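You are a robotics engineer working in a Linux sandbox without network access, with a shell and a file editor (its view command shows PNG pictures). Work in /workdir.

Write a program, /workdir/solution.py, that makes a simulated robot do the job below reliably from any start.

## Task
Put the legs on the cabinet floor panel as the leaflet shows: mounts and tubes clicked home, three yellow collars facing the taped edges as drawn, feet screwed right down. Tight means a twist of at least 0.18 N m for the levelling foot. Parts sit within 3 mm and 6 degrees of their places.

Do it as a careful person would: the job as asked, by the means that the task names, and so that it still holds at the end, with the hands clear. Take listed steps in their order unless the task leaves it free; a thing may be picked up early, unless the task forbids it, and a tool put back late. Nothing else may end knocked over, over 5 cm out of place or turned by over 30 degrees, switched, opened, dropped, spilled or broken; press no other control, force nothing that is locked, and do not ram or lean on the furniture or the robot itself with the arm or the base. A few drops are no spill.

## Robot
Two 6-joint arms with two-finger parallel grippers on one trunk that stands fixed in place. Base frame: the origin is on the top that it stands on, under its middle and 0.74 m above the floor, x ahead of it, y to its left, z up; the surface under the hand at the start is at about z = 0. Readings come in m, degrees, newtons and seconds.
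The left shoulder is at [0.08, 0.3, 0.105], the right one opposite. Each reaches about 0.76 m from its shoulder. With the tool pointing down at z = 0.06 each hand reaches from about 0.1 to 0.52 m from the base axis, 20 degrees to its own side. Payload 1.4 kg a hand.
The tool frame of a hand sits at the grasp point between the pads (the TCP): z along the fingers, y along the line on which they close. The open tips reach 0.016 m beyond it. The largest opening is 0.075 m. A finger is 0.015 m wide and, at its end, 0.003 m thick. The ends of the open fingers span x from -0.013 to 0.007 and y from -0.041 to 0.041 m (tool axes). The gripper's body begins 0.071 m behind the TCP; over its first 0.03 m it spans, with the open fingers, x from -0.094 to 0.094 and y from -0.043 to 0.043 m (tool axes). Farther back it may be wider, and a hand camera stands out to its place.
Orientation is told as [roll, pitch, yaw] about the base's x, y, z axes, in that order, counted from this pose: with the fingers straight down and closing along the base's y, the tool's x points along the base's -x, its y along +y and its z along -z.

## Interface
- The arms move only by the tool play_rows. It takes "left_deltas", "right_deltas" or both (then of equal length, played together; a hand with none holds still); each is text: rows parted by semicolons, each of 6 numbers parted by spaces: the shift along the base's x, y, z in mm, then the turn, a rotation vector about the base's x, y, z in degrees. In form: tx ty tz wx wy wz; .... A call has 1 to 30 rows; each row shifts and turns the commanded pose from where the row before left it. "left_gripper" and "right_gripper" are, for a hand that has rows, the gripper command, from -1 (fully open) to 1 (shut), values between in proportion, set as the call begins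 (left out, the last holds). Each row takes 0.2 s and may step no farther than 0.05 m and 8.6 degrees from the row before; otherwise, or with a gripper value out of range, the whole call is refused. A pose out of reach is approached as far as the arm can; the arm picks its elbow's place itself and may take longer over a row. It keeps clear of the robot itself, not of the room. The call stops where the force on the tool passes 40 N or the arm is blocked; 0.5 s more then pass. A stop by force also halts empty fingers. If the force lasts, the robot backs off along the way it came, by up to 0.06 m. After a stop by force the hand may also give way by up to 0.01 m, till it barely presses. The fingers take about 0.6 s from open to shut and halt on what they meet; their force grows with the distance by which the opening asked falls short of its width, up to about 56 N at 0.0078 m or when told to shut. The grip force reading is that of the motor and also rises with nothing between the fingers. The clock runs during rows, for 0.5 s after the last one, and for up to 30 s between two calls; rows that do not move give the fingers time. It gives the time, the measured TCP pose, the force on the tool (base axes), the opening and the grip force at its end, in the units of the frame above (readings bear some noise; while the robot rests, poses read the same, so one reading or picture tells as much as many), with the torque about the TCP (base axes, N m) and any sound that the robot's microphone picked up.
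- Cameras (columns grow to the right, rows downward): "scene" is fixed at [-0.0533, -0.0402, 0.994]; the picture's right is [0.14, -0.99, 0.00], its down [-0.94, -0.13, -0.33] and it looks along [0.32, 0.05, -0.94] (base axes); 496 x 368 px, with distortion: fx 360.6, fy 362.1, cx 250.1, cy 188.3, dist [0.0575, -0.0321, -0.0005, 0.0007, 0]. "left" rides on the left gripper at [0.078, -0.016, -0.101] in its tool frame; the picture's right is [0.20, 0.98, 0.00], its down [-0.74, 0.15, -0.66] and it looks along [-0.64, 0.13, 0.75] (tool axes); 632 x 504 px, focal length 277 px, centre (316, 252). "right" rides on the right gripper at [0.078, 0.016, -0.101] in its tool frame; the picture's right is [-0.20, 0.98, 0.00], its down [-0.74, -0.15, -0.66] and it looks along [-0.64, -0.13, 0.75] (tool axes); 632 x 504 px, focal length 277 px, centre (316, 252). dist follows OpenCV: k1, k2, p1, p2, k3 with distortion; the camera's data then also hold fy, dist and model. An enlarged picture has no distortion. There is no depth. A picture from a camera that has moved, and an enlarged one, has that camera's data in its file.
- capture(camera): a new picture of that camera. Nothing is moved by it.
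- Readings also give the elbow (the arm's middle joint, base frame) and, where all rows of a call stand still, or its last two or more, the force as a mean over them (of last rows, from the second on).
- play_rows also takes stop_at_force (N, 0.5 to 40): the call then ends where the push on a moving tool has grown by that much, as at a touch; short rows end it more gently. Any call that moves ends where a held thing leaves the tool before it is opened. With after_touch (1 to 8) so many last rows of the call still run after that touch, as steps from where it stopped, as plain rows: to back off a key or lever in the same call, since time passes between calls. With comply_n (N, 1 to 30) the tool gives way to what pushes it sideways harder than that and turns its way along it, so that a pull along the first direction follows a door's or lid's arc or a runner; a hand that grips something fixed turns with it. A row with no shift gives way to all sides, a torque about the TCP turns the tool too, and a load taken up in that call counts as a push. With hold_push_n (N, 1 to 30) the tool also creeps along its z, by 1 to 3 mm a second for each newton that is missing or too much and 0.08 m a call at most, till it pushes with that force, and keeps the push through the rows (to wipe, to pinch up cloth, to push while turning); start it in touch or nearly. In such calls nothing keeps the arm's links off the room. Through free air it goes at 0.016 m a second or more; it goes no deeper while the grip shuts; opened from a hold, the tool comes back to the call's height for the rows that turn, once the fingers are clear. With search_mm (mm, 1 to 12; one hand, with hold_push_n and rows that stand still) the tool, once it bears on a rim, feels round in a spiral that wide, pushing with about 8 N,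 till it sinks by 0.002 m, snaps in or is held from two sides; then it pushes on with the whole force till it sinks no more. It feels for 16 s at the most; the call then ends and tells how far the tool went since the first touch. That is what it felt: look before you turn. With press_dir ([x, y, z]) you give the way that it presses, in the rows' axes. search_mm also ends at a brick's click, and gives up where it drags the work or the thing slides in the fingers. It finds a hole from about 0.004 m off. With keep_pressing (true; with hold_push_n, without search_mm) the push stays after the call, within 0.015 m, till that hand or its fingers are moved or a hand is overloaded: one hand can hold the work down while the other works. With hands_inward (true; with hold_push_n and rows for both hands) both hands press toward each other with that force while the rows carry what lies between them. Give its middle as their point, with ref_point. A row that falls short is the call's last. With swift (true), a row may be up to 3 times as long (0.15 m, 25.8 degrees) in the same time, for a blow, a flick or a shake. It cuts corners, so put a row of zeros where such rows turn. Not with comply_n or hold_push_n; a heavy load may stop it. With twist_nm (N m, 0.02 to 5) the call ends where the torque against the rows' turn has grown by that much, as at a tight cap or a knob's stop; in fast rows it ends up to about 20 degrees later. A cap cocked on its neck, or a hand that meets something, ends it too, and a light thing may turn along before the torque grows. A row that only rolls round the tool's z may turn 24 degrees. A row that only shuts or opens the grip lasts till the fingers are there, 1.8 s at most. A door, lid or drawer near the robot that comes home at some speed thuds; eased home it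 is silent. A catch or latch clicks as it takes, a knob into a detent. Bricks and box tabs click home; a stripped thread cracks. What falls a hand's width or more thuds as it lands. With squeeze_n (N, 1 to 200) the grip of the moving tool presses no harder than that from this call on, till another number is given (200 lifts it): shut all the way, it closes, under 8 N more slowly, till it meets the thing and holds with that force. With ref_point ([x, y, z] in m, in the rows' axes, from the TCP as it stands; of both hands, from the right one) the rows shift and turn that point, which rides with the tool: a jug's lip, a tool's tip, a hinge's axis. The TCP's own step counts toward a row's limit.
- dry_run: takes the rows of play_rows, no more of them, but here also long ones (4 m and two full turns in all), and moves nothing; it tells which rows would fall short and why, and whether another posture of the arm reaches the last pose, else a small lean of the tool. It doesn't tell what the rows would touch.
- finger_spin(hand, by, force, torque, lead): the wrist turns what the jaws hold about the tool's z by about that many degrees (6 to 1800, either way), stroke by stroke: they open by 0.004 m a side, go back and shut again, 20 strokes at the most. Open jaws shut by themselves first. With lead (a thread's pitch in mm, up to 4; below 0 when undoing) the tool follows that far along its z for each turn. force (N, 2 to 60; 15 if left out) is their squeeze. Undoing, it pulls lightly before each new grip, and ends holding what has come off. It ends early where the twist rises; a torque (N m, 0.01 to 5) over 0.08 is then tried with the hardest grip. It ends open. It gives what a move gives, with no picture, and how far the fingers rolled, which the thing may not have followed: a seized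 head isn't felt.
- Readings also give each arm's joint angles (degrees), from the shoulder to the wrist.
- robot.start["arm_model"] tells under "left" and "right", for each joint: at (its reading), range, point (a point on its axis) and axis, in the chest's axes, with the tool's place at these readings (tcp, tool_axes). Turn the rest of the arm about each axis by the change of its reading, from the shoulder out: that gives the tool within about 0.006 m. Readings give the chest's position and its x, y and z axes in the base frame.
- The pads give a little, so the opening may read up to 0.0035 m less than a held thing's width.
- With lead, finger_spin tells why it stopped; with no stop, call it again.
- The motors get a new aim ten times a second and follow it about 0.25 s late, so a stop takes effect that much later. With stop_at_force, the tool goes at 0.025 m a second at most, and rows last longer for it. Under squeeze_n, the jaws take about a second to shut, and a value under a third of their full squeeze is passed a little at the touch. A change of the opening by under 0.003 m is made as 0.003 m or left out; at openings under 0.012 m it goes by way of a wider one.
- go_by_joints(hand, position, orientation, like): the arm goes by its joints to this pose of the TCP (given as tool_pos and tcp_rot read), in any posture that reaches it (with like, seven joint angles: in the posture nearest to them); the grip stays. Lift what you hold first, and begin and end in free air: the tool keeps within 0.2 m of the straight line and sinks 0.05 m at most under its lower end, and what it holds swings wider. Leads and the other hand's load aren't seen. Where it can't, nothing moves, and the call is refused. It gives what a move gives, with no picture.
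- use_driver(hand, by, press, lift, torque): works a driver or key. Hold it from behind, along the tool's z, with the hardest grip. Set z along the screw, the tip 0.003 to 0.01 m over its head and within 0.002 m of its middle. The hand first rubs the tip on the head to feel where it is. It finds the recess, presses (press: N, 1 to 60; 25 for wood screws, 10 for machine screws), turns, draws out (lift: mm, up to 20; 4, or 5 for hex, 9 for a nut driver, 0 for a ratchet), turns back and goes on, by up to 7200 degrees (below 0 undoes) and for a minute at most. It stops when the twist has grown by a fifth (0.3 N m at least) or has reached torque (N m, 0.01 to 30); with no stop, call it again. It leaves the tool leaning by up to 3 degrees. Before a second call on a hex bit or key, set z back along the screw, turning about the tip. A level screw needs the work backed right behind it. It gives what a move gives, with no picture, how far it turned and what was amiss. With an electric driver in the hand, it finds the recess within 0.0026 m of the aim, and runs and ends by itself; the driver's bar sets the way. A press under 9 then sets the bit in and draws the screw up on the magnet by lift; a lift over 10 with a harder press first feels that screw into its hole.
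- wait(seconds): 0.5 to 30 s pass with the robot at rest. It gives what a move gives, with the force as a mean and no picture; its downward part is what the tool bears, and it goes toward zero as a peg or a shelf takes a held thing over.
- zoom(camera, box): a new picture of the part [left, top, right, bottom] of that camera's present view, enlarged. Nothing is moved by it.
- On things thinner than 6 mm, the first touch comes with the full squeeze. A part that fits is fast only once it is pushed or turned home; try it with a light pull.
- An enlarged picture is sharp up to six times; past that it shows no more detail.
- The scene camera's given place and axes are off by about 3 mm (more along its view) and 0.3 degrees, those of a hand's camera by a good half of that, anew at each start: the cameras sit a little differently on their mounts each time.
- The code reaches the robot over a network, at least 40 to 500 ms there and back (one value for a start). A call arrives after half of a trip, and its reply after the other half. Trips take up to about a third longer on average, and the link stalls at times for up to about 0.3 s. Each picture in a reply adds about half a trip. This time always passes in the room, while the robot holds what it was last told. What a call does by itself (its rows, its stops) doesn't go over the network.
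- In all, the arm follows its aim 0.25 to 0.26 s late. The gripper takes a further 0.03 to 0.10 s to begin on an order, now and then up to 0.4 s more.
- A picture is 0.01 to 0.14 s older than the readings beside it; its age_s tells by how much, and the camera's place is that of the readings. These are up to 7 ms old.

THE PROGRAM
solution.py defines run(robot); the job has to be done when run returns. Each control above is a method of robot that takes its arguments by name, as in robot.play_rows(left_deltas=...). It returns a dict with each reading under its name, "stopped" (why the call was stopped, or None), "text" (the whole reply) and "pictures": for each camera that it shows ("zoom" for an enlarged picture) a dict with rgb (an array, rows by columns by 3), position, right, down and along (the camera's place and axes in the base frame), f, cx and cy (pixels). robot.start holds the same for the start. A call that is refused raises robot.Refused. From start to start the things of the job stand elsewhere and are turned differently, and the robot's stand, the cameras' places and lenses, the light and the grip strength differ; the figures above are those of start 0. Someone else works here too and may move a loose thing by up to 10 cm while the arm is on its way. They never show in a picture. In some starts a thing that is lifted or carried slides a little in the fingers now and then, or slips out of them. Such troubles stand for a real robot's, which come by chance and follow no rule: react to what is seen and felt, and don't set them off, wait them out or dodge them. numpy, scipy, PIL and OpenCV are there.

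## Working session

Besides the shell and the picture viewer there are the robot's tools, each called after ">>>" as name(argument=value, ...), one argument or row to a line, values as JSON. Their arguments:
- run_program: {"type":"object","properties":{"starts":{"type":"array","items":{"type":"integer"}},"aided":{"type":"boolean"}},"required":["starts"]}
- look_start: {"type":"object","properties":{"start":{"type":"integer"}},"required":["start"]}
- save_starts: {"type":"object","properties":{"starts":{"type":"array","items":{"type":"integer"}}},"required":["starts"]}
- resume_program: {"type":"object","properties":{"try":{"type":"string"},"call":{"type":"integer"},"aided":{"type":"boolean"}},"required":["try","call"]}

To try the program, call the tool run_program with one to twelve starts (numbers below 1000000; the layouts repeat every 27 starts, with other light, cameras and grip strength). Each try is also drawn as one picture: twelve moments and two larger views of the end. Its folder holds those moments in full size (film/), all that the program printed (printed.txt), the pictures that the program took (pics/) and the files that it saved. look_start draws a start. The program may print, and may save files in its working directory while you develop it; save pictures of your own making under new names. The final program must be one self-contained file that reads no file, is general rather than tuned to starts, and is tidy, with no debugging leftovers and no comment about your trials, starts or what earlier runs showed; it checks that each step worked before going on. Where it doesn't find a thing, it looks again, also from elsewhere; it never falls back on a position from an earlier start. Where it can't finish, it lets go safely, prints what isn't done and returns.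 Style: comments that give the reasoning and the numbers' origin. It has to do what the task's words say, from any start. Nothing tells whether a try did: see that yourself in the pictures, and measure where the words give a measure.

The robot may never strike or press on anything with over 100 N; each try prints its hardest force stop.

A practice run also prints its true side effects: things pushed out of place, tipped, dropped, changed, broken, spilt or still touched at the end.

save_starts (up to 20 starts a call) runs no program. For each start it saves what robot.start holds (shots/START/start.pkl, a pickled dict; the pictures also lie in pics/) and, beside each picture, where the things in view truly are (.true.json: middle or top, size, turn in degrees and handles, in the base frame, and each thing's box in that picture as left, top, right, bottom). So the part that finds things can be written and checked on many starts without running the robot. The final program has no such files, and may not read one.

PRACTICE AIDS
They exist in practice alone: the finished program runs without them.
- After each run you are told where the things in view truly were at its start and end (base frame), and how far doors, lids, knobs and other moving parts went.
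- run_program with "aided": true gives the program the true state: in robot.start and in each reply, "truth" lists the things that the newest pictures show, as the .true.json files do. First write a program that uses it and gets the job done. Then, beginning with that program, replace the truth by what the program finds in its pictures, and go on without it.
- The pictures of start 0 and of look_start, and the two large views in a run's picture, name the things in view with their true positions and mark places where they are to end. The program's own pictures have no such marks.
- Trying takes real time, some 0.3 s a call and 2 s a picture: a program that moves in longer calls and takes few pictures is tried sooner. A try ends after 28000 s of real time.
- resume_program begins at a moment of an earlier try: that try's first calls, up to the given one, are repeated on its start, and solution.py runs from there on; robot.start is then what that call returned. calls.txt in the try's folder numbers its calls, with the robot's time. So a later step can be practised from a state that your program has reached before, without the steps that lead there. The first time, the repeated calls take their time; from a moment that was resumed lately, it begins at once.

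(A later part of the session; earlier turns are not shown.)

```bash
cd /workdir && ls && wc -l dev/*.py && cat bx.sh
```

```text
bx.sh
cv.py
dev
ed.py
ld.py
lf.sh
lg.sh
log.txt
lv.py
mont.py
old
pics
plot.py
pops.sh
pv.py
rs.sh
runs
shots
solution.py
start0
t.py
t10.py
t11.py
t12.py
t13.py
t14.py
t15.py
t16.py
t17.py
t18.py
t19.py
t2.py
t20.py
t21.py
t22.py
t23.py
t24.py
t25.py
t26.py
t27.py
t28.py
t29.py
t3.py
t30.py
t31.py
t32.py
t33.py
t34.py
t35.py
t36.py
t37.py
t38.py
t39.py
t4.py
t40.py
t41.py
t42.py
t43.py
t44.py
t5.py
t6.py
t7.py
t8.py
t9.py
v
   132 dev/a_geom.py
   133 dev/b_kin.py
    77 dev/c_holes.py
   196 dev/d_fit.py
    42 dev/e0.py
    51 dev/e1.py
    17 dev/e10.py
     5 dev/e11.py
    26 dev/e12.py
    27 dev/e13.py
     3 dev/e14.py
    12 dev/e15.py
    37 dev/e2.py
    50 dev/e3.py
    50 dev/e4.py
    61 dev/e5.py
    52 dev/e6.py
    34 dev/e7.py
    12 dev/e8.py
    19 dev/e9.py
    42 dev/e_parts.py
   276 dev/f_arm.py
   296 dev/g_survey.py
   343 dev/h_plan.py
   665 dev/i_job.py
     1 dev/r.py
    68 dev/x_dev.py
  2727 total
cat dev/[a-j]_*.py dev/x_dev.py "$@" > solution.py
```

```bash
cd /workdir && cat dev/a_geom.py dev/b_kin.py
```

```text
import collections
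import contextlib
import functools
import itertools
import re

import cv2
import numpy as np
from scipy.optimize import least_squares
from scipy.spatial.transform import Rotation

UP = np.array([0.0, 0.0, 1.0])
TOOL_DOWN = np.diag([-1.0, 1.0, -1.0])    # tool axes at roll = pitch = yaw = 0


def rot(vector):
    """Rotation matrix of a rotation vector (radians)."""
    return cv2.Rodrigues(np.asarray(vector, float))[0]


def rotvec(matrix):
    return Rotation.from_matrix(matrix).as_rotvec()


def about_z(degrees):
    return rot([0.0, 0.0, np.radians(degrees)])


def wrap(degrees, period=360.0):
    return (degrees + period / 2) % period - period / 2


def heading(vector):
    return np.degrees(np.arctan2(vector[1], vector[0]))


def norm(vector):
    return float(np.linalg.norm(vector))


def angle_about(axis, a, b):
    """The turn (radians) about the axis from direction a to direction b."""
    across = [axis[1] * a[2] - axis[2] * a[1], axis[2] * a[0] - axis[0] * a[2], axis[0] * a[1] - axis[1] * a[0]]
    return np.arctan2(b @ across, a @ b - (a @ axis) * (b @ axis))


class Pose:
    """A rigid frame: origin p and axes R (as columns)."""

    def __init__(self, p=(0, 0, 0), R=None):
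        self.p = np.array(p, float)
        self.R = np.eye(3) if R is None else np.array(R, float)

    def __mul__(self, other):
        return Pose(self.p + self.R @ other.p, self.R @ other.R)

    def __call__(self, points):
        return np.asarray(points, float) @ self.R.T + self.p

    def inv(self):
        return Pose(-self.R.T @ self.p, self.R.T)

    def shifted(self, shift):
        return Pose(self.p + shift, self.R)

    def raised(self, height):
        return Pose(self.p + height * UP, self.R)

    def nudged(self, twist):
        """Shifted by twist[:3] and turned about its own origin by twist[3:], both in base axes."""
        return Pose(self.p + twist[:3], rot(twist[3:]) @ self.R)

    def twist_to(self, other):
        return np.r_[other.p - self.p, rotvec(other.R @ self.R.T)]

    def turned_about(self, point, turn):
        return Pose(point + turn @ (self.p - point), turn @ self.R)

    @property
    def yaw(self):
        return heading(self.R[:, 0])

    @property
    def tilt(self):
        return np.degrees(np.arccos(np.clip(self.R[2, 2], -1, 1)))


def flat_pose(x, y, z, yaw=0.0):
    return Pose((x, y, z), about_z(yaw))


def tool_pose(point, azimuth, lean):
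    """Fingers leaning from straight down toward the azimuth; the pads stay upright."""
    return Pose(point, about_z(azimuth) @ rot([0.0, -np.radians(lean), 0.0]) @ TOOL_DOWN)


class View:
    """A picture without distortion, with the camera's corrected pose (right, down, along)."""

    def __init__(self, picture, fix=Pose()):
        self.rgb = np.ascontiguousarray(picture["rgb"])
        self.f = float(picture["f"])
        self.centre = np.array([picture["cx"], picture["cy"]], float)
        axes = np.array([picture["right"], picture["down"], picture["along"]], float).T
        self.given = Pose(picture["position"], Rotation.from_matrix(axes).as_matrix())
        self.pose = fix * self.given
        self.size = np.array(self.rgb.shape[1::-1])
        self.shades, self.masks = {}, {}
        self.hidden = np.zeros(self.rgb.shape[:2], np.uint8)    # 1 where the robot is in the way

    def project(self, points, pose=None):
        pose = pose or self.pose
        local = (np.asarray(points, float) - pose.p) @ pose.R
        return local[..., :2] / np.maximum(local[..., 2:], 1e-3) * self.f + self.centre

    def depth(self, points):
        return (points - self.pose.p) @ self.pose.R[:, 2]

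    def scale(self, point):
        """Pixels a metre at a point; nothing of interest is nearer than the fingertips."""
        return self.f / max(self.depth(point), 0.12)

    def rays(self, pixels):
        flat = (np.asarray(pixels, float) - self.centre) / self.f
        return np.concatenate([flat, np.ones(flat.shape[:-1] + (1,))], -1) @ self.pose.R.T

    def on_plane(self, pixels, z):
        rays = self.rays(pixels)
        return self.pose.p + rays * (z - self.pose.p[2]) / np.minimum(rays[..., 2:], -1e-3)

    def inside(self, pixels, border=2):
        return np.all((pixels > border) & (pixels < self.size - 1 - border), axis=-1)


JOINTS = [0, 1, 3, 4, 5, 6]    # the third of the seven readings is a joint that this arm lacks


class Kinematics:
    """The nominal arm of robot.start["arm_model"] and its errors, learnt from pictures."""

    # Errors: 6 joint offsets, 4 sags (rad per N m, joints 2 to 5), 6 backlashes, the arm's
    # stand (shift, tilt) and the camera's seat (shift, turn). Means and spreads are those of
    # hand-camera measurements of this arm; the seat's are the ones that the manual gives.
    ERROR_MEAN = np.r_[np.zeros(6), np.radians([0.04, 0.08, 0.24, 0.28]),
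                       np.radians([-0.13, -0.01, -0.01, 0, -0.06, -0.04]),
                       0, 0, 0, 0, np.radians(-0.9), 0, np.zeros(6)]
    ERROR_SPREAD = np.r_[np.radians([1.0, 0.7, 0.7, 2.0, 2.0, 3.0]), np.radians([0.03, 0.06, 0.08, 0.2]),
                         np.radians([0.03] * 6), 0.02, 0.012, 0.005, np.radians([0.4, 0.4, 0.6]),
                         [0.002] * 3, np.radians([0.17] * 3)]

    def __init__(self, model, chest):
        self.q0 = np.radians(model["at"])[JOINTS]
        self.limits = np.radians(model["range"])[JOINTS]
        self.points = np.array(model["point"])[JOINTS] + chest
        self.axes = np.array(model["axis"])[JOINTS]
        self.axes /= np.linalg.norm(self.axes, axis=1)[:, None]
        axes = Rotation.from_matrix(np.array(model["tool_axes"]).T).as_matrix()
        self.home = Pose(np.array(model["tcp"]) + chest, axes)
        self.base = self.points[0]
        self.cross = self.points[5] + self.axes[5] * ((self.points[4] - self.points[5]) @ self.axes[5])
        self.errors = self.ERROR_MEAN.copy()
        self.jaws = Pose()    # the middle between the pads lies up to 2.5 mm beside the TCP that is read

    def forward(self, q):
        """The tool's pose, and each joint's axis and a point on it."""
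        R, t = np.eye(3), np.zeros(3)
        axes, points = np.empty((6, 3)), np.empty((6, 3))
        for i in range(6):
            axes[i], points[i] = R @ self.axes[i], R @ self.points[i] + t
            R = R @ rot(self.axes[i] * (q[i] - self.q0[i]))
            t = points[i] - R @ self.points[i]
        return Pose(R @ self.home.p + t, R @ self.home.R), axes, points

    def inverse(self, pose):
        """Joint angles for a pose as the motors read it (elbow up), or None.

        Joints 2 to 4 are parallel, and the last two axes meet in the arm's plane."""
        (spin, pitch, _, _, swing, roll), (_, shoulder, elbow, wrist, _, _) = self.axes, self.points
        target = (pose * self.home.inv())(self.cross)
        d1 = angle_about(spin, self.cross - self.base, target - self.base)
        back = rot(-spin * d1)
        turn = back @ pose.R @ self.home.R.T
        d234 = angle_about(pitch, roll, turn @ roll)
        tipped = rot(pitch * d234)
        d5 = angle_about(swing, roll, tipped.T @ turn @ roll)
        d6 = angle_about(roll, swing, rot(-swing * d5) @ tipped.T @ turn @ swing)
        span = self.base + back @ (target - self.base) - tipped @ (self.cross - wrist) - shoulder
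        upper, fore = elbow - shoulder, wrist - elbow
        cosine = (span @ span - upper @ upper - fore @ fore) / (2 * norm(upper) * norm(fore))
        if abs(cosine) > 1:
            return None
        d3 = np.arccos(cosine) - angle_about(pitch, upper, fore)
        d2 = angle_about(pitch, upper + rot(pitch * d3) @ fore, span)
        return self.q0 + wrap(np.array([d1, d2, d3, d234 - d2 - d3, d5, d6]), 2 * np.pi)

    def jacobian(self, q):
        tool, axes, points = self.forward(q)
        return np.vstack([np.cross(axes, tool.p - points).T, axes.T])

    def margin(self, q):
        """Degrees to the nearest joint limit."""
        if q is None:
            return -np.inf
        return np.degrees(min((q - self.limits[:, 0]).min(), (self.limits[:, 1] - q).min()))

    def gravity_torques(self, q):
        """From rough link masses (kg); only the shape matters, the sag factors are fitted."""
        tool, axes, at = self.forward(q)
        centres = np.array([(at[1] + at[2]) / 2, (at[2] + at[3]) / 2, (at[3] + at[4]) / 2, at[5],
                            tool.p - 0.11 * tool.R[:, 2]])
        weights = 9.81 * np.array([1.4, 1.0, 0.45, 0.4, 0.6])
        torques = np.zeros(6)
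        for i in range(1, 6):
            moment = weights[i - 1:] @ (centres[i - 1:] - at[i])
            torques[i] = axes[i, 1] * moment[0] - axes[i, 0] * moment[1]
        return torques

    def correction(self, q, direction, errors=None, torques=None):
        """The motion that takes the tool from where it is read to where it is."""
        e = self.errors if errors is None else errors
        torques = self.gravity_torques(q) if torques is None else torques
        bend = e[:6] + e[10:16] * direction
        bend[1:5] += e[6:10] * torques[1:5]
        stand = Pose().turned_about(self.base, rot(e[19:22])).shifted(e[16:19])
        return stand * self.forward(q + bend)[0] * self.forward(q)[0].inv()

    def camera_seat(self, errors=None):
        e = self.errors if errors is None else errors
        return Pose(e[22:25], rot(e[25:28]))

    def solve(self, pose):
        """Joint readings at which the tool truly has this pose, or None."""
        pose = pose * self.jaws.inv()
        q = self.inverse(pose)
        for _ in range(2):
            if q is not None:
                q = self.inverse(self.correction(q, 0.0).inv() * pose)
        return q

    def true_pose(self, q):
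        return self.correction(q, 0.0) * self.forward(q)[0] * self.jaws

    def calibrate(self, shots):
        """Fit the errors to shots: (q, direction, given camera pose, seen pose, its weights).

        Returns each shot's misfit in standard deviations."""
        torques = [self.gravity_torques(shot[0]) for shot in shots]

        def misfit(x):
            e = self.ERROR_MEAN + x * self.ERROR_SPREAD
            seat = self.camera_seat(e)
            return np.concatenate([weights @ seen.twist_to(self.correction(q, direction, e, torque) * given * seat)
                                   for (q, direction, given, seen, weights), torque in zip(shots, torques)])

        x, trust = (self.errors - self.ERROR_MEAN) / self.ERROR_SPREAD, np.ones(6 * len(shots))
        for _ in range(3):
            misses = misfit(x)
            rows = np.array([misfit(x + 0.01 * unit) - misses for unit in np.eye(len(x))]).T / 0.01
            for _ in range(4):    # a shot that disagrees with the others loses its weight
                step = np.linalg.solve(rows.T * trust @ rows + np.eye(len(x)), -rows.T * trust @ misses - x)
                sizes = np.sqrt(((misses + rows @ step).reshape(-1, 6) ** 2).mean(axis=1))
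                trust = np.repeat(1 / (1 + (sizes / 2) ** 2), 6)
            x = x + step
        self.errors = self.ERROR_MEAN + x * self.ERROR_SPREAD
        return sizes
```

```bash
cd /workdir && cat dev/c_holes.py
```

```text
# The panel's frame lies in the middle of its top face; -x points to the FRONT tape and -y to
# the END tape. Sizes are measured in hand-camera pictures.
PANEL_TOP = 0.018
LEG_PLACES = np.array([[0.088, -0.092, 0], [0.088, 0.092, 0], [-0.088, -0.092, 0], [-0.088, 0.092, 0]])
PEG_PLACES = 0.016 * np.array([[1, 1, 0], [-1, 1, 0], [-1, -1, 0], [1, -1, 0]])
HOLES = (LEG_PLACES[:, None] + PEG_PLACES).reshape(-1, 3)
HOLE_RADIUS = 0.004
TAPES = np.array([point for along in np.linspace(-0.04, 0.04, 17) for point in ([-0.115, along, 0], [along, -0.115, 0])])


def dark_spots(view):
    """Middles (pixels) of the dark spots that have a hole's size if they lie on the panel."""
    grey = cv2.cvtColor(view.rgb, cv2.COLOR_RGB2GRAY).astype(np.float32)
    widest = int(2.6 * HOLE_RADIUS * view.f / (view.pose.p[2] - PANEL_TOP)) + 5
    paper = cv2.morphologyEx(cv2.GaussianBlur(grey, (0, 0), 1.0), cv2.MORPH_CLOSE, np.ones((widest | 1,) * 2))
    dark = (grey < 0.72 * paper) & (paper > 60)
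    _, _, stats, middles = cv2.connectedComponentsWithStats(dark.astype(np.uint8))
    stats, middles = stats[1:], middles[1:]
    rays = view.rays(middles)
    depth = (view.pose.p[2] - PANEL_TOP) / np.maximum(-rays[:, 2], 1e-3)
    area = np.pi * (HOLE_RADIUS * view.f / depth) ** 2 * np.maximum(-rays[:, 2], 1e-3)
    good = (stats[:, 4] > 0.5 * area) & (stats[:, 4] < 1.7 * area + 8) & (stats[:, 4] > 6)
    good &= (stats[:, 4] > 0.5 * stats[:, 2] * stats[:, 3]) & view.inside(middles, stats[:, 2:4].max(1)[:, None] / 2 + 1)
    return middles[good]


def vote_for_panel(view, panel, reach, turns):
    """The panel's pose that puts most holes on dark spots, up to reach (m) from the given one."""
    ground, best = view.on_plane(dark_spots(view), PANEL_TOP), (4.0, None)
    # Each pairing of a spot with a hole proposes a shift; the right one suits many other pairs.
    for turn in turns:
        turned = panel.turned_about(panel.p, about_z(turn))
        shifts = (ground[:, None] - turned(HOLES)).reshape(-1, 3)
        shifts = shifts[np.linalg.norm(shifts, axis=1) < reach]
        if len(shifts):
            votes = np.exp(-((shifts[:, None] - shifts) ** 2).sum(2) / 0.007 ** 2).sum(1)
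            if votes.max() > best[0]:
                best = (votes.max(), turned.shifted(shifts[votes.argmax()]))
    return best[1]


def match_holes(view, panel, reach):
    """The camera's pose from the panel's holes, which lie up to reach (m) from where expected.

    Returns the pose and the matrix that weighs a twist from it, or None."""
    spots, holes = dark_spots(view), panel(HOLES)
    seen = vote_for_panel(view, panel, reach, range(-12, 13, 2))
    if seen is None:
        return None
    pose, loose = panel * seen.inv() * view.pose, np.r_[[1 / 0.02] * 3, [1 / 0.06] * 3]
    for tolerance in (0.014, 0.012, 0.008, 0.004, 0.002, 0.001):
        gaps = np.linalg.norm(view.project(holes, pose)[:, None] - spots, axis=2)
        hit = gaps.min(1) < tolerance * view.f / np.linalg.norm(holes - pose.p, axis=1)
        if hit.sum() < 7:
            return None
        targets, start = spots[gaps.argmin(1)[hit]], pose
        fit = least_squares(lambda x: np.r_[(view.project(holes[hit], start.nudged(x)) - targets).ravel(), 0.1 * loose * x],
                            np.zeros(6), loss="soft_l1")
        pose = start.nudged(fit.x)
    if np.sqrt(np.mean(fit.fun[:-6] ** 2)) > 0.4 or hit.reshape(4, 4).any(1).sum() < 3:
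        return None
    # Spots are found to 0.15 px; what the arm's model can't explain is 0.35 mm and 0.08 degrees.
    covariance = np.linalg.inv(fit.jac.T @ fit.jac) * 0.15 ** 2 + np.diag([0.00035] * 3 + [0.0014] * 3) ** 2
    return pose, np.linalg.cholesky(np.linalg.inv(covariance)).T


def panel_in(view, guess):
    """The panel's pose anywhere within 0.25 m of the guess; the yellow tapes tell its sides."""
    panel = vote_for_panel(view, guess, 0.25, range(-90, 90, 2))
    if panel is None:
        return None
    # The holes look the same after half a turn, and nearly so after a quarter.
    turned = [panel.turned_about(panel.p, about_z(turn)) for turn in (0, 90, 180, 270)]
    yellow = [sample(shade(view, "yellow"), view.project(pose(TAPES))[None]).mean() for pose in turned]
    return turned[int(np.argmax(yellow))]
```

```bash
cd /workdir && cat dev/d_fit.py dev/e_parts.py
```

```text
OUTLINE_STEP = 0.002


def prism(outline, z0, z1):
    """Corners (m) of an upright convex solid; the arguments are in mm."""
    outline = np.asarray(outline, float)
    return np.vstack([np.c_[outline, np.full(len(outline), z)] for z in (z0, z1)]) / 1000


def circle(radius, x=0.0, y=0.0, start=0.0, end=360.0, count=36):
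    angles = np.radians(np.linspace(start, end, count, endpoint=end - start < 360))
    return np.c_[x + radius * np.cos(angles), y + radius * np.sin(angles)]


def rectangle(x0, x1, y0, y1):
    return np.array([[x0, y0], [x1, y0], [x1, y1], [x0, y1]], float)


def lathe(*profile, x=0.0, y=0.0):
    """A convex turned solid from (radius, z) pairs in mm."""
    return np.vstack([np.c_[circle(radius, x, y), np.full(36, z)] for radius, z in profile]) / 1000


def hull_of(pixels):
    """Indices of a point set's outline, clockwise in the picture."""
    return cv2.convexHull(pixels.astype(np.float32), returnPoints=False)[:, 0]


def cover(view, solids, grow=0):
    """Mask of the pixels that convex solids (corners in the base frame) cover."""
    mask = np.zeros(view.rgb.shape[:2], np.uint8)
    for solid in solids:
        depth = view.depth(solid)
        if depth.max() > 0.02:
            pixels = np.clip(view.project(solid[depth > 0.01]), -20000, 20000)
            cv2.fillConvexPoly(mask, np.round(pixels[hull_of(pixels)] * 8).astype(np.int32), 1, shift=3)
    return cv2.dilate(mask, np.ones((2 * grow + 1,) * 2)) if grow else mask


def outline(view, solids, pose):
    """Points (in the part's frame) along its silhouette, with their outward normals in the picture."""
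    points, normals, hulls = [], [], []
    for solid in solids:
        solid = solid[view.depth(pose(solid)) > 0.03]
        if len(solid) < 3:
            continue
        pixels = view.project(pose(solid))
        order = hull_of(pixels)
        corners, pixels = solid[order], pixels[order]
        hulls.append(pixels)
        steps, sides = np.roll(corners, -1, 0) - corners, np.roll(pixels, -1, 0) - pixels
        run = np.r_[0, np.cumsum(np.linalg.norm(sides, axis=1))]
        stride = OUTLINE_STEP * view.scale(pose(corners.mean(0)))
        at = np.arange(stride / 2, run[-1], stride)
        k = np.searchsorted(run, at, side="right") - 1
        length = (run[k + 1] - run[k])[:, None]
        points.append(corners[k] + steps[k] * (at - run[k])[:, None] / length)
        normals.append(sides[k][:, ::-1] * [1, -1] / length)
    points, normals = np.vstack([np.empty((0, 3))] + points), np.vstack([np.empty((0, 2))] + normals)
    shown = view.inside(view.project(pose(points)), 4)
    points, normals = points[shown], normals[shown]
    # A point is on the silhouette if the spot just outside it belongs to none of the solids.
    beyond, free = view.project(pose(points)) + 1.5 * normals, np.ones(len(points), bool)
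    for pixels in hulls:
        outward = (np.roll(pixels, -1, 0) - pixels)[:, ::-1] * [1, -1]
        free &= (beyond @ outward.T > (pixels * outward).sum(1)).any(1)
    return points[free], normals[free]


def sample(image, pixels):
    grid = pixels.astype(np.float32).reshape(-1, pixels.shape[-2], 2)
    values = cv2.remap(image, grid, None, cv2.INTER_LINEAR, borderMode=cv2.BORDER_REPLICATE)
    return values.reshape(pixels.shape[:-1] + image.shape[2:])


def shade(view, colour):
    """A picture in which a thing of this colour is higher than what surrounds it.

    Logarithms make the edges equally strong in light and in shadow."""
    if colour not in view.shades:
        red, green, blue = np.log(cv2.GaussianBlur(view.rgb.astype(np.float32), (0, 0), 0.7) + 8).transpose(2, 0, 1)
        view.shades[colour] = {"black": -green, "white": (red + blue) / 2, "yellow": red - blue}[colour]
    return view.shades[colour]


def find_edges(view, colour, pixels, normals, reach):
    """Along each normal, the offset (pixels) of the best fall in shade, and the fall's height."""
    def along(image, offsets):
        return np.mean([sample(image, (pixels + side * normals[:, ::-1] * [1, -1])[:, None] + offsets[..., None] * normals[:, None])
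                        for side in (-1.5, 0, 1.5)], axis=0)

    offsets = np.arange(-reach - 1.0, reach + 1.5, 0.5)
    line = along(shade(view, colour), offsets)
    fall = line[:, :-4] - line[:, 4:]
    k = (fall * np.exp(-(offsets[2:-2] / (1.5 * reach)) ** 2)).argmax(1)
    # The place is taken from the plain colours: in logarithms it leans to the dark side, by up to 2 pixels.
    near = offsets[k + 2, None] + np.arange(-2.5, 2.6, 0.5)
    slope = (np.diff(along(view.rgb, near), axis=1) ** 2).sum(2) + 1e-9
    return (slope * (near[:, 1:] - 0.25)).sum(1) / slope.sum(1), fall[np.arange(len(k)), k]


def edge_support(view, colour, pixels, normals, width):
    """0 to 1 at each pixel: how clearly the shade falls across it along the normal."""
    image = shade(view, colour)
    fall = sample(image, pixels - width * normals) - sample(image, pixels + width * normals)
    return np.clip(fall / 0.35, -0.3, 1.0)


def visible_outlines(view, pieces, pose, hidden):
    """For each (colour, solids) of a thing, the outline that neither the mask nor a later piece hides."""
    found = []
    for colour, solids in pieces[::-1]:
        points, normals = outline(view, solids, pose)
        columns, rows = np.round(view.project(pose(points))).astype(int).T
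        good = hidden[rows, columns] == 0
        if good.any():
            found.append((view, colour, points[good], normals[good]))
        if len(pieces) > 1:
            hidden = hidden | cover(view, [pose(solid) for solid in solids], 2)
    return found


def sweep_outline(outlines, pose, twists, width):
    """For each twist of the thing, the number of outline points within width (m) of an edge."""
    turns = Rotation.from_rotvec(twists[:, 3:]).as_matrix() @ pose.R
    score = np.zeros(len(twists))
    for view, colour, points, normals in outlines:
        every = len(points) // 60 + 1
        moved = points[::every] @ turns.transpose(0, 2, 1) + (pose.p + twists[:, :3])[:, None]
        score += every * edge_support(view, colour, view.project(moved), normals[::every],
                                      max(1.2, width * view.scale(pose.p))).sum(1)
    return score


def fit_outline(views, pieces, pose, freedom, others=(), sweep=(), slack=0.00012):
    """Refine a thing's pose so that its silhouette lies on the pictures' edges.

    freedom: rows of twists (about the thing's origin), each one standard deviation long.
    others: solids that hide the thing or merge with it.
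    sweep: rows of freedom to be searched first, over three deviations either way.
    slack: how well (m) the model and the cameras' poses can be expected to agree.
    Returns the pose, the share of the visible silhouette that lies on an edge, and its length (m)."""
    start, x = pose, np.zeros(len(freedom))
    masks = [view.hidden | cover(view, others, int(0.001 * view.scale(pose.p)) + 1) for view in views]

    def outlines_at(where):
        return [found for view, mask in zip(views, masks) for found in visible_outlines(view, pieces, where, mask)]

    if sweep:
        outlines, span, width = outlines_at(pose), 3.0, 0.0025
        for _ in range(3):
            trials = np.tile(x, (9 ** len(sweep), 1))
            trials[:, list(sweep)] += list(itertools.product(np.linspace(-span, span, 9), repeat=len(sweep)))
            score = sweep_outline(outlines, start, trials @ freedom, width) - 0.1 * (trials ** 2).sum(1)
            x, span, width = trials[score.argmax()], span / 3, width / 2
    for reach in (0.003, 0.0015, 0.001, 0.001):
        pose, rows, misses, strong = start.nudged(x @ freedom), [], [], []
        for view, colour, points, normals in outlines_at(pose):
            pixels, scale = view.project(pose(points)), view.scale(pose.p)
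            offsets, heights = find_edges(view, colour, pixels, normals, max(2, round((reach + slack) * scale)))
            noise = 0.2 + slack * scale    # pixels
            moves = [view.project(pose.nudged(0.01 * twist)(points)) - pixels for twist in freedom]
            rows.append((np.array(moves) * normals).sum(2).T / 0.01 / noise)
            misses.append(offsets / noise)
            strong.append(np.clip(heights / 0.3, 0, 1) * (heights > 0.08))
        if sum(map(len, rows)) < 12:
            return start, 0.0, 0.0
        rows, misses, strong = np.vstack(rows), np.concatenate(misses), np.concatenate(strong)
        step = np.zeros(len(x))
        for tolerance in (6.0, 4.0, 2.5, 2.0, 2.0):
            weights = 0.3 * strong / (1 + ((misses - rows @ step) / tolerance) ** 2) ** 2
            step = np.linalg.solve(rows.T * weights @ rows + np.eye(len(x)), rows.T * weights @ misses - x)
        x = x + step
    share = float(np.mean(strong * (np.abs(misses - rows @ step) < 2.5)))
    return start.nudged(x @ freedom), share, len(rows) * OUTLINE_STEP


def best_of(fits, enough):
    """The fit with the largest share; once one has enough, no more are made."""
    best = None
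    for fit in fits:
        best = max(best or fit, fit, key=lambda each: each[1])
        if best[1] > enough:
            break
    return best


def freedom_about(pose, frame, shifts, turns):
    """Twists of a thing that may shift (mm) along and turn (degrees) about a frame's axes."""
    rows = [np.r_[axis * size / 1000, 0, 0, 0] for axis, size in zip(frame.R.T, shifts)]
    for axis, size in zip(frame.R.T, turns):
        turn = axis * np.radians(size)
        rows.append(np.r_[np.cross(turn, pose.p - frame.p), turn])
    return np.array(rows)


# Each part's origin is on its axis, in the face that it stands on; sizes in mm, measured in
# close pictures. A collar's plate looks along its -x.
def rounded_square(half, radius):
    inner = half - radius
    return np.vstack([circle(radius, inner * np.sign(np.cos(np.radians(a + 45))),
                             inner * np.sign(np.sin(np.radians(a + 45))), a, a + 90, 6) for a in (0, 90, 180, 270)])


def ring_sector(start, end):
    """A convex piece of a collar's ring, whose bore widens downward."""
    return np.vstack([np.c_[np.vstack([circle(22, 0, 0, start, end, 4), circle(bore, 0, 0, start, end, 2)]), np.full(6, z)]
                      for bore, z in ((19.4, 0.6), (18.5, 15.1))]) / 1000


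COLLAR_PLATE = prism(rectangle(-30.7, -27.1, -19.8, 19.8), 0.2, 23.8)
SHAPES = {
    "mount": [np.vstack([prism(rounded_square(29, 7), 9.4, 12.5), prism(rounded_square(28.5, 7), 9, 13)]),
              lathe((22.5, 13), (22.5, 34.4), (21.9, 35))]
    + [lathe((2.8, 0), (3.8, 1.5), (3.8, 9), x=1000 * x, y=1000 * y) for x, y, _ in PEG_PLACES],
    "tube": [lathe((17, 0), (18, 1), (18, 103.4), (17.4, 104)), lathe((20.5, 57), (21, 57.5), (21, 61.5), (20.5, 62))],
    "collar": [ring_sector(a, a + 20) for a in range(40, 320, 20)] + [prism(circle(2.05, 15.8, y, count=12), 0.6, 15.1) for y in (13.2, -13.2)]
    + [COLLAR_PLATE, prism(rectangle(-27.1, -21.3, -6, 6), 0.6, 15.1)],
    "foot": [lathe((25.7, 27), (26.7, 28), (26.7, 38.8), (25.7, 41)), lathe((11.3, 0), (13, 2), (13, 27))],
}
TUBE_NECK = lathe((17.5, 77), (17.5, 104))    # what stands out of a collar and hides its far side
HEIGHTS = {"mount": 0.035, "tube": 0.104, "collar": 0.024, "foot": 0.041}
COLOURS = {"mount": "black", "tube": "black", "collar": "yellow", "foot": "black"}
PANEL_SHAPE = prism(rectangle(-133, 133, -132, 132), -18, 0)
PANEL_FACE = np.linspace(PANEL_SHAPE[4:], np.roll(PANEL_SHAPE[4:], 1, 0), 12, endpoint=False).reshape(-1, 3)
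# Cuts through a finger at the tool's z: its span in x and its thickness (mm), measured from the other hand's camera.
FINGER_CUTS = np.array([(-72, -90, 10, 30), (-56, -90, 10, 30), (-30, -42, 9, 12), (16, -6, 6, 3)])


def hand_solids(gap):
    """Fingers and body in the tool's frame."""
    solids = [prism(rectangle(-92, 10, -43, 43), -101, -71)]
    for side in (1, -1):
        rings = [prism(rectangle(x0, x1, side * 500 * gap, side * (500 * gap + thick)), z, z)[:4] for z, x0, x1, thick in FINGER_CUTS]
        solids += [np.vstack(pair) for pair in zip(rings, rings[1:])]
    return solids
```

```bash
cd /workdir && cat dev/f_arm.py dev/x_dev.py
```

```text
STILL = np.zeros(6)
FULL_GAP = 0.075
# Joint stiffness (N m a radian), measured by pressing the shut fingers on the panel.
STIFFNESS = np.array([80.0, 80.0, 80.0, 10.0, 10.0, 10.0])
# Balls round the left hand that the robot keeps off its own body, fitted to what dry_run allows:
# the middle (x, y, z) and how far it stays from the upper arm, the stand and the base plate.
HAND_BALLS = np.array([[74, -17, -102, 55, 79, 55], [83, -20, -184, 80, 109, 75],    # the camera and its stalk
                       [3, -61, -58, 51, 74, 44], [1, 61, -55, 51, 74, 44],          # the fingers' roots
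                       [-63, -40, -63, 73, 97, 66], [-48, 43, -59, 68, 92, 56],      # the body
                       [-29, -2, -15, 96, 99, 76]]) / 1000                           # the tips


def row_of(twist):
    return " ".join(f"{value:.3f}" for value in np.r_[1000 * twist[:3], np.degrees(twist[3:])])


class Trouble(Exception):
    """A step didn't go as planned."""


class Moved(Trouble):
    """Something isn't where it was last seen."""


class Link:
    """Passes calls on to the robot and counts the catches that are heard to take and to let go."""

    def __init__(self, robot):
        self.robot, self.clicks = robot, 0

    def call(self, control, **arguments):
        try:
            reply = getattr(self.robot, control)(**arguments)
        except self.robot.Refused as refusal:
            raise Trouble(f"{control} was refused: {refusal}") from refusal
        heard = re.findall(r"[a-z]+", str(reply.get("heard", "")))
        self.clicks += heard.count("snap") - heard.count("pop")
        return reply

    def enlarged(self, camera, whole, points, least):
        """An enlarged picture round these points; whole is a plain view with the camera's present pose."""
        pixels = whole.project(points)
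        low, high = np.clip(pixels.min(0), 0, whole.size), np.clip(pixels.max(0), 0, whole.size)
        half = whole.size / 2 * np.clip(1.1 * ((high - low) / whole.size).max(), least, 1.0)
        middle = np.clip((low + high) / 2, half, whole.size - half)
        box = [int(round(edge)) for edge in np.r_[middle - half, middle + half]]
        return self.call("zoom", camera=camera, box=box)["pictures"]["zoom"]


class Arm:
    """One arm. Its pose is the true one as far as known: the reading with the learnt errors."""

    def __init__(self, link, side, start):
        self.link, self.side = link, side
        self.outward = 1 if side == "left" else -1
        self.kin = Kinematics(start["arm_model"][side], np.array(start["chest position"]))
        self.q = np.radians(start[side + "_joint angles"])[JOINTS]
        self.direction = np.zeros(6)      # the side of its backlash that each joint lies on
        self.part = self.hold = None      # the part in the fingers, and its pose in the tool's frame
        self.wound = 0.0                  # the force (N) with which it is commanded to bear down
        self.opening = FULL_GAP           # the gap at which the fingers last stood open
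        self.note(start)
        self.lens = View(start["pictures"][side])
        self.lens_place = self.read.inv() * self.lens.given

    def note(self, reply):
        self.reply = reply
        q = np.radians(reply[self.side + "_joint angles"])[JOINTS]
        self.direction = np.clip(self.direction + (q - self.q) / np.radians(0.15), -1, 1)
        self.q = q
        turn = Rotation.from_euler("xyz", reply[self.side + "_tcp_rot"], degrees=True).as_matrix()
        self.read = Pose(reply[self.side + "_tool_pos"], turn @ TOOL_DOWN)
        self.fix = self.kin.correction(q, self.direction)
        self.pose = self.fix * self.read * self.kin.jaws
        self.force = np.array(reply[self.side + "_contact_force"])
        self.torque = np.array(reply[self.side + "_ft_torque"])
        self.gap = reply[self.side + "_finger_gap"]
        if self.part:
            self.part.pose = self.pose * self.hold

    def posture(self):
        q = self.kin.inverse(self.read)
        return self.q if q is None else q

    def play(self, twists, gap=None, **options):
        """Play twists (m, radians) as rows, cut to the allowed length; False if twist_nm ended them."""
        rows = []
        for twist in twists:
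            pieces = int(max(norm(twist[:3]) / 0.045, norm(twist[3:]) / 0.14)) + 1
            rows += [row_of(twist / pieces)] * pieces
        if gap is not None:
            options[self.side + "_gripper"] = float(np.clip(1 - 2 * gap / FULL_GAP, -1, 1))
            self.opening = gap or self.opening
        for first in range(0, len(rows), 30):
            self.note(self.link.call("play_rows", **{self.side + "_deltas": ";".join(rows[first:first + 30])}, **options))
            stopped = self.reply.get("stopped")
            if stopped:    # the robot then takes the measured pose as the commanded one
                self.wound = 0.0
            if stopped and "twist_nm" in options and "torque" in stopped:
                return False
            if stopped:
                raise Trouble(stopped)
        return True

    def grip(self, gap, squeeze=200):
        self.play([STILL], gap, squeeze_n=squeeze)

    def twists_through(self, postures):
        poses = [self.kin.forward(q)[0] for q in postures]
        return [a.twist_to(b) for a, b in zip(poses, poses[1:])]

    def follow(self, postures, gap=None):
        """Go through joint postures. Rows are relative, so the arm's present sag is carried along."""
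        if postures:
            self.play(self.twists_through([self.posture()] + postures) + [STILL], gap)

    def would_reach(self, pose, rise):
        """Whether the robot, which keeps clear of itself, would come down on a pose from rise (m) above it."""
        stops = [self.posture(), self.within_reach(pose.raised(rise + 0.06)), self.kin.solve(pose.raised(rise)), self.kin.solve(pose)]
        if any(q is None for q in stops):
            return False
        path = stops[:1] + [q for a, b, count in zip(stops, stops[1:], (12, 3, 2)) for q in np.linspace(a, b, count + 1)[1:]]
        reply = self.link.call("dry_run", **{self.side + "_deltas": ";".join(map(row_of, self.twists_through(path)))})
        short = re.search(r"fall short: row ([\d, ]+)", reply["text"])
        return not short or max(map(int, re.findall(r"\d+", short[1]))) < 15

    def line(self, pose, step=0.012):
        """Go straight to a pose that is near."""
        end = self.kin.solve(pose)
        if self.kin.margin(end) < -1:
            raise Trouble("a pose is out of reach")
        # The reading's error changes along the way, but over a short line it changes evenly.
        whole = self.read.twist_to(self.kin.correction(end, self.direction).inv() * pose * self.kin.jaws.inv())
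        count = int(max(norm(whole[:3]) / step, norm(whole[3:]) / 0.08)) + 1
        self.play([whole / count] * count + [STILL])

    def miss(self, pose):
        """How far (m) the tool is from a pose; a turn counts as at 0.1 m from the TCP."""
        twist = self.pose.twist_to(pose)
        return max(norm(twist[:3]), 0.1 * norm(twist[3:]))

    def settle(self, pose, tolerance=0.001, tries=4, off_centre=1.0):
        """Friction leaves each move about 1 mm off, so correct until it happens to be close.

        off_centre (m) is a limit of its own along the line on which the fingers close."""
        for _ in range(tries):
            if self.miss(pose) < tolerance and abs((pose.p - self.pose.p) @ pose.R[:, 1]) < off_centre:
                break
            self.line(pose)
            if norm(self.force) > 12:    # more than the joints' friction
                break
        if self.miss(pose) > tolerance + 0.004:
            log('   held up', _, self.pose.twist_to(pose) * np.repeat([1000, 57.3], 3), self.force, np.degrees(self.q), self.reply['text'][-200:])
            raise Trouble(f"the {self.side} hand is held up {1000 * self.miss(pose):.0f} mm short")

    def shift(self, height):
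        rows = int(abs(height) / 0.004) + 1
        self.play([np.r_[height / rows * UP, 0, 0, 0]] * rows + [STILL])

    def sink(self, most, lowest=0.0):
        """Go down until the tool bears on something or is at the lowest height; returns the length commanded.

        The first step is the longest, since friction swallows some 5 mm of it."""
        done, step = 0.0, 0.009
        while done < most + 0.01 and self.pose.p[2] > lowest:
            before = self.pose.p[2]
            self.shift(-step)
            done += step
            if self.force[2] > 4.5 or (done > 0.01 and step > 0.004 > 0.0015 > before - self.pose.p[2] and self.force[2] > 2):
                break
            step = 0.0025 if lowest else 0.005
        return done

    def bearing(self, q, point, force):
        """What to command so that, at posture q, the tool bears straight down at a point.

        Soft joints would tip the tool and let it skid, so each joint is commanded past its
        place by just what the force will bend it back."""
        lever = point - self.kin.true_pose(q).p
        return q + force * self.kin.jacobian(q).T @ np.r_[-UP, np.cross(lever, -UP)] / STIFFNESS

    def bear(self, point, force, gap=None):
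        """Change the force with which the tool bears down at a point."""
        q, forces = self.posture(), np.linspace(self.wound, force, int(abs(force - self.wound) / 7) + 3)
        self.wound = force
        self.play(self.twists_through([self.bearing(q, point, each) for each in forces]) + [STILL], gap)

    def strength(self, q, point, wanted):
        """How much of a wanted force (N) the arm can bear down with at posture q.

        The robot counts an arm as blocked once its command lies 0.15 m from where it is."""
        for force in range(wanted, 0, -4):
            aim = self.bearing(q, point, force)
            if self.kin.margin(aim) > 0 and norm(self.kin.forward(aim)[0].p - point) < 0.15 and self.own_clearance(aim) > 0:
                return force
        return 0

    def press(self, point, done):
        """Press at a point, ever harder, until done(), nearly at the 40 N stop, or as hard as the arm can."""
        with contextlib.suppress(Trouble):
            while not done() and self.force[2] < 35 and self.wound < 55:
                self.bear(point, self.wound + np.clip((37 - self.force[2]) / 3, 1.5, 8))
                log('      press', round(self.wound), self.force, round(1000 * self.pose.p[2], 1), self.link.clicks)
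                if "out of reach" in self.reply["text"]:
                    break
        # It stays bearing a little: a pull would undo the catch.
        self.bear(point, np.clip(self.wound - self.force[2] + 4, 0, self.wound))
        self.wound = 0.0

    def orbit(self, point, degrees, drop=0.0, **options):
        """Turn the tool about the upright through a point, bearing down as before; False if twist_nm ended it."""
        shares = np.linspace(0, 1, int(abs(degrees) / 7) + 2)
        postures = [self.kin.solve(self.pose.turned_about(point, about_z(degrees * share)).raised(-drop * share))
                    for share in shares]
        if min(map(self.kin.margin, postures)) < -1:
            raise Trouble("a turn is out of reach")
        return self.play(self.twists_through([self.bearing(q, point, self.wound) for q in postures]) + [STILL], **options)

    def azimuth(self, point):
        return heading(np.asarray(point) - self.kin.base)

    def own_clearance(self, q):
        """How far (m) a posture is from those at which the robot stops short of its own body."""
        tool, _, at = self.kin.forward(q)
        balls = tool(HAND_BALLS[:, :3] * [1, self.outward, 1])
        upper, lifted = (at[2] - at[1]) / norm(at[2] - at[1]), balls - at[1]
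        standing = np.abs(balls - self.kin.base * [1, 1, 0])
        gaps = np.array([lifted - upper * np.maximum(lifted @ upper, 0)[:, None], np.maximum(standing - [0, 0, 0.081], 0),
                         np.maximum(standing - [0.016, 0.09, 0.021], 0)])
        return (np.linalg.norm(gaps, axis=2) - HAND_BALLS[:, 3:].T).min()

    def within_reach(self, pose, margin=4.0):
        """The posture for a pose, with as little extra lean away from the shoulder as it takes."""
        across = about_z(self.azimuth(pose.p))[:, 1]
        for extra in range(0, 61, 3):
            leaning = pose.turned_about(pose.p, rot(-across * np.radians(extra)))
            if self.kin.margin(self.kin.inverse(leaning)) > margin - 6:
                q = self.kin.solve(leaning)
                if self.kin.margin(q) > margin:
                    return q
        return None

    def between(self, start, end):
        """Postures from start to end, evenly by the joints, in steps of 5 degrees or 25 mm."""
        if end is None:
            raise Trouble("a pose is out of reach")
        distance = norm(self.kin.forward(start)[0].p - self.kin.forward(end)[0].p)
        count = int(max(np.degrees(np.abs(end - start).max()) / 5, distance / 0.025)) + 1
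        return [start + (end - start) * (i + 1) / count for i in range(count)]

    def look(self, points=None):
        """A picture from the hand's camera, enlarged round the points if any are given."""
        # The pose that comes with a picture strays by up to 1 mm from the hand's reading. The
        # reading is used instead, so that what is seen is measured exactly from the fingers.
        given = self.read * self.lens_place
        self.lens.pose = self.fix * given * self.kin.camera_seat()
        view = View(self.link.call("capture", camera=self.side)["pictures"][self.side] if points is None
                    else self.link.enlarged(self.side, self.lens, points, 0.4))
        view.given, view.pose = given, self.lens.pose
        view.hidden = cover(view, self.hand(), 3)
        return view

    def hand(self):
        return [self.pose(solid) for solid in hand_solids(self.gap + 0.001)]

    def links(self):
        """Rough solids round the whole arm, which is 0.1 m thick at most, to mask it in pictures."""
        at = self.fix(self.kin.forward(self.q)[2])
        joints = [self.kin.base * [1, 1, 0], at[1], at[2], at[3], at[4], self.pose([-0.04, 0, -0.11]),
                  self.pose(self.lens_place.p)]
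        ball = lathe((30, -50), (55, -20), (55, 20), (30, 50))[::4]
        # The forearm is cranked: it begins 0.06 m beside the elbow's axis.
        balls = [joint + ball * (1.8 if i == 2 else 1.0) for i, joint in enumerate(joints)]
        return [np.vstack(pair) for pair in zip(balls, balls[1:])] + self.hand()


import pickle,time,traceback,copy
LOG=open('log.txt','w')
np.set_printoptions(precision=2,suppress=True,linewidth=250)
def log(*a): print(*[round(float(x),4) if isinstance(x,np.floating) else x for x in a],file=LOG,flush=True)
SAVED=[]; CALLS=[0]; POINTS=[]; RESUME=None
def save(name,view,fits=(),**k):
    name=f'{CALLS[0]}{name}'
    if view is None: SAVED.append(dict(name=name,**k)); return
    SAVED.append(dict(name=name,jpg=cv2.imencode('.png',view.rgb)[1],hid=cv2.imencode('.png',view.hidden)[1],f=view.f,cx=view.centre[0],cy=view.centre[1],p=view.pose.p,R=view.pose.R,gp=view.given.p,gR=view.given.R,fits=[(s,P.p,P.R) for s,P in fits],**k))
def save_all(name,views):
    for i,v in enumerate(views): save(f'{name}{i}',v)
def plain(x):
    if isinstance(x,(Pose,Part,Bench,Kinematics,Arm,View,Job,Link)): return ('@',type(x).__name__,{k:plain(v) for k,v in vars(x).items() if k not in('robot','link','worked_out','reply','shades','masks')})
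    if isinstance(x,list): return [plain(v) for v in x]
    if isinstance(x,tuple): return tuple(plain(v) for v in x)
    if isinstance(x,dict): return {k:plain(v) for k,v in x.items()}
    return copy.copy(x)
def unplain(x):
    if isinstance(x,tuple) and len(x)==3 and isinstance(x[0],str) and x[0]=='@':
        o=object.__new__(globals()[x[1]]); vars(o).update({k:unplain(v) for k,v in x[2].items()}); return o
    if isinstance(x,list): return [unplain(v) for v in x]
    if isinstance(x,tuple): return tuple(unplain(v) for v in x)
    if isinstance(x,dict): return {k:unplain(v) for k,v in x.items()}
    return x
def checkpoint(job):
    log('@',CALLS[0],'cpu',round(time.process_time()),'real',round(time.time()-T0)); s=plain(job); s[2]['whole_scene'][2]['rgb']=None
    for a in s[2]['arms']: a[2]['lens'][2]['rgb']=None; a[2]['lens'][2]['hidden']=None
    s[2]['bench'][2]['clutter']=s[2]['bench'][2]['clutter'].astype(np.float16)
    POINTS.append((CALLS[0],s,job.link.clicks)); pickle.dump(POINTS,open('points.pkl','wb'))
TRUE={}
def truth_log(truth):
    for t in truth:
        if 'panel' in t['name']: TRUE['panel']=flat_pose(*t['centre'][:2],0,t['yaw']+90)
    if 'panel' not in TRUE: return
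    for t in truth:
        if t['name'] in('leg mount','leg tube','plinth collar','levelling foot'):
            P=TRUE['panel'].inv()*flat_pose(*t['centre'],t['yaw']+90)
            if 'collar' in t['name']: P=P.shifted(P.R[:,0]*.0067)
            for leg,at in enumerate(LEG_PLACES):
                if norm((P.p-at)[:2])<.004 and 'foot' not in t['name']:
                    now=np.r_[1000*(P.p-at),P.yaw]; k=(t['name'],leg)
                    if k not in TRUE or abs(wrap(now[3]-TRUE[k][3]))>.5: TRUE[k]=now; log('        true',CALLS[0],*k,now)
class Counting:
    def __init__(s,r): s.r=r; s.start=r.start; s.Refused=r.Refused
    def __getattr__(s,n):
        def f(**k):
            r=getattr(s.r,n)(**k); CALLS[0]+=1
            if r.get('truth'): truth_log(r['truth'])
            for key in r:
                if key=='stopped' and r[key] or not(key.startswith(('left_','right_','chest')) or key in('taken','stopped','text','time','stops so far','pictures','truth','arm_model') or 'joints allow' in key or 'times; it' in key or 'stopped in row' in key or 'in reach' in key): log('   !',CALLS[0],key[:150],':',str(r[key])[:200])
            return r
        return f
T0=time.time(); plain_run=run
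def run(robot):
    robot=Counting(robot)
    try:
        if RESUME is None: return plain_run(robot)
        n,s,clicks=[p for p in pickle.load(open(f'/workdir/runs/{RESUME[0]}/points.pkl','rb')) if p[0]==RESUME[1]][-1]
        job=unplain(s); job.link=Link(robot); job.link.clicks=clicks; [vars(job.bench).setdefault(*kv) for kv in dict(setbacks=[],edge=.4,worked_out={}).items()]; [vars(job).setdefault(*kv) for kv in dict(repeats=0,prepared=True,aligned=set(),doubts=set(),turned=[0.]*4,last_leg=0).items()]; CALLS[0]=n
        for a in job.arms:
            if a.part: a.part=min(job.bench.loose,key=lambda p:norm(p.pose.p-a.part.pose.p))
        for a in job.arms: a.link=job.link; vars(a.kin).setdefault('jaws',Pose()); a.wound=0.; vars(a).setdefault('opening',.075); a.note(robot.wait(seconds=.5))
        resumed(job)
    except Exception: log(traceback.format_exc())
    finally: pickle.dump(SAVED,open('views.pkl','wb')); log('end',CALLS[0],'cpu',round(time.process_time()),'real',round(time.time()-T0))
def resumed(job): job.work(); job.finish()
```

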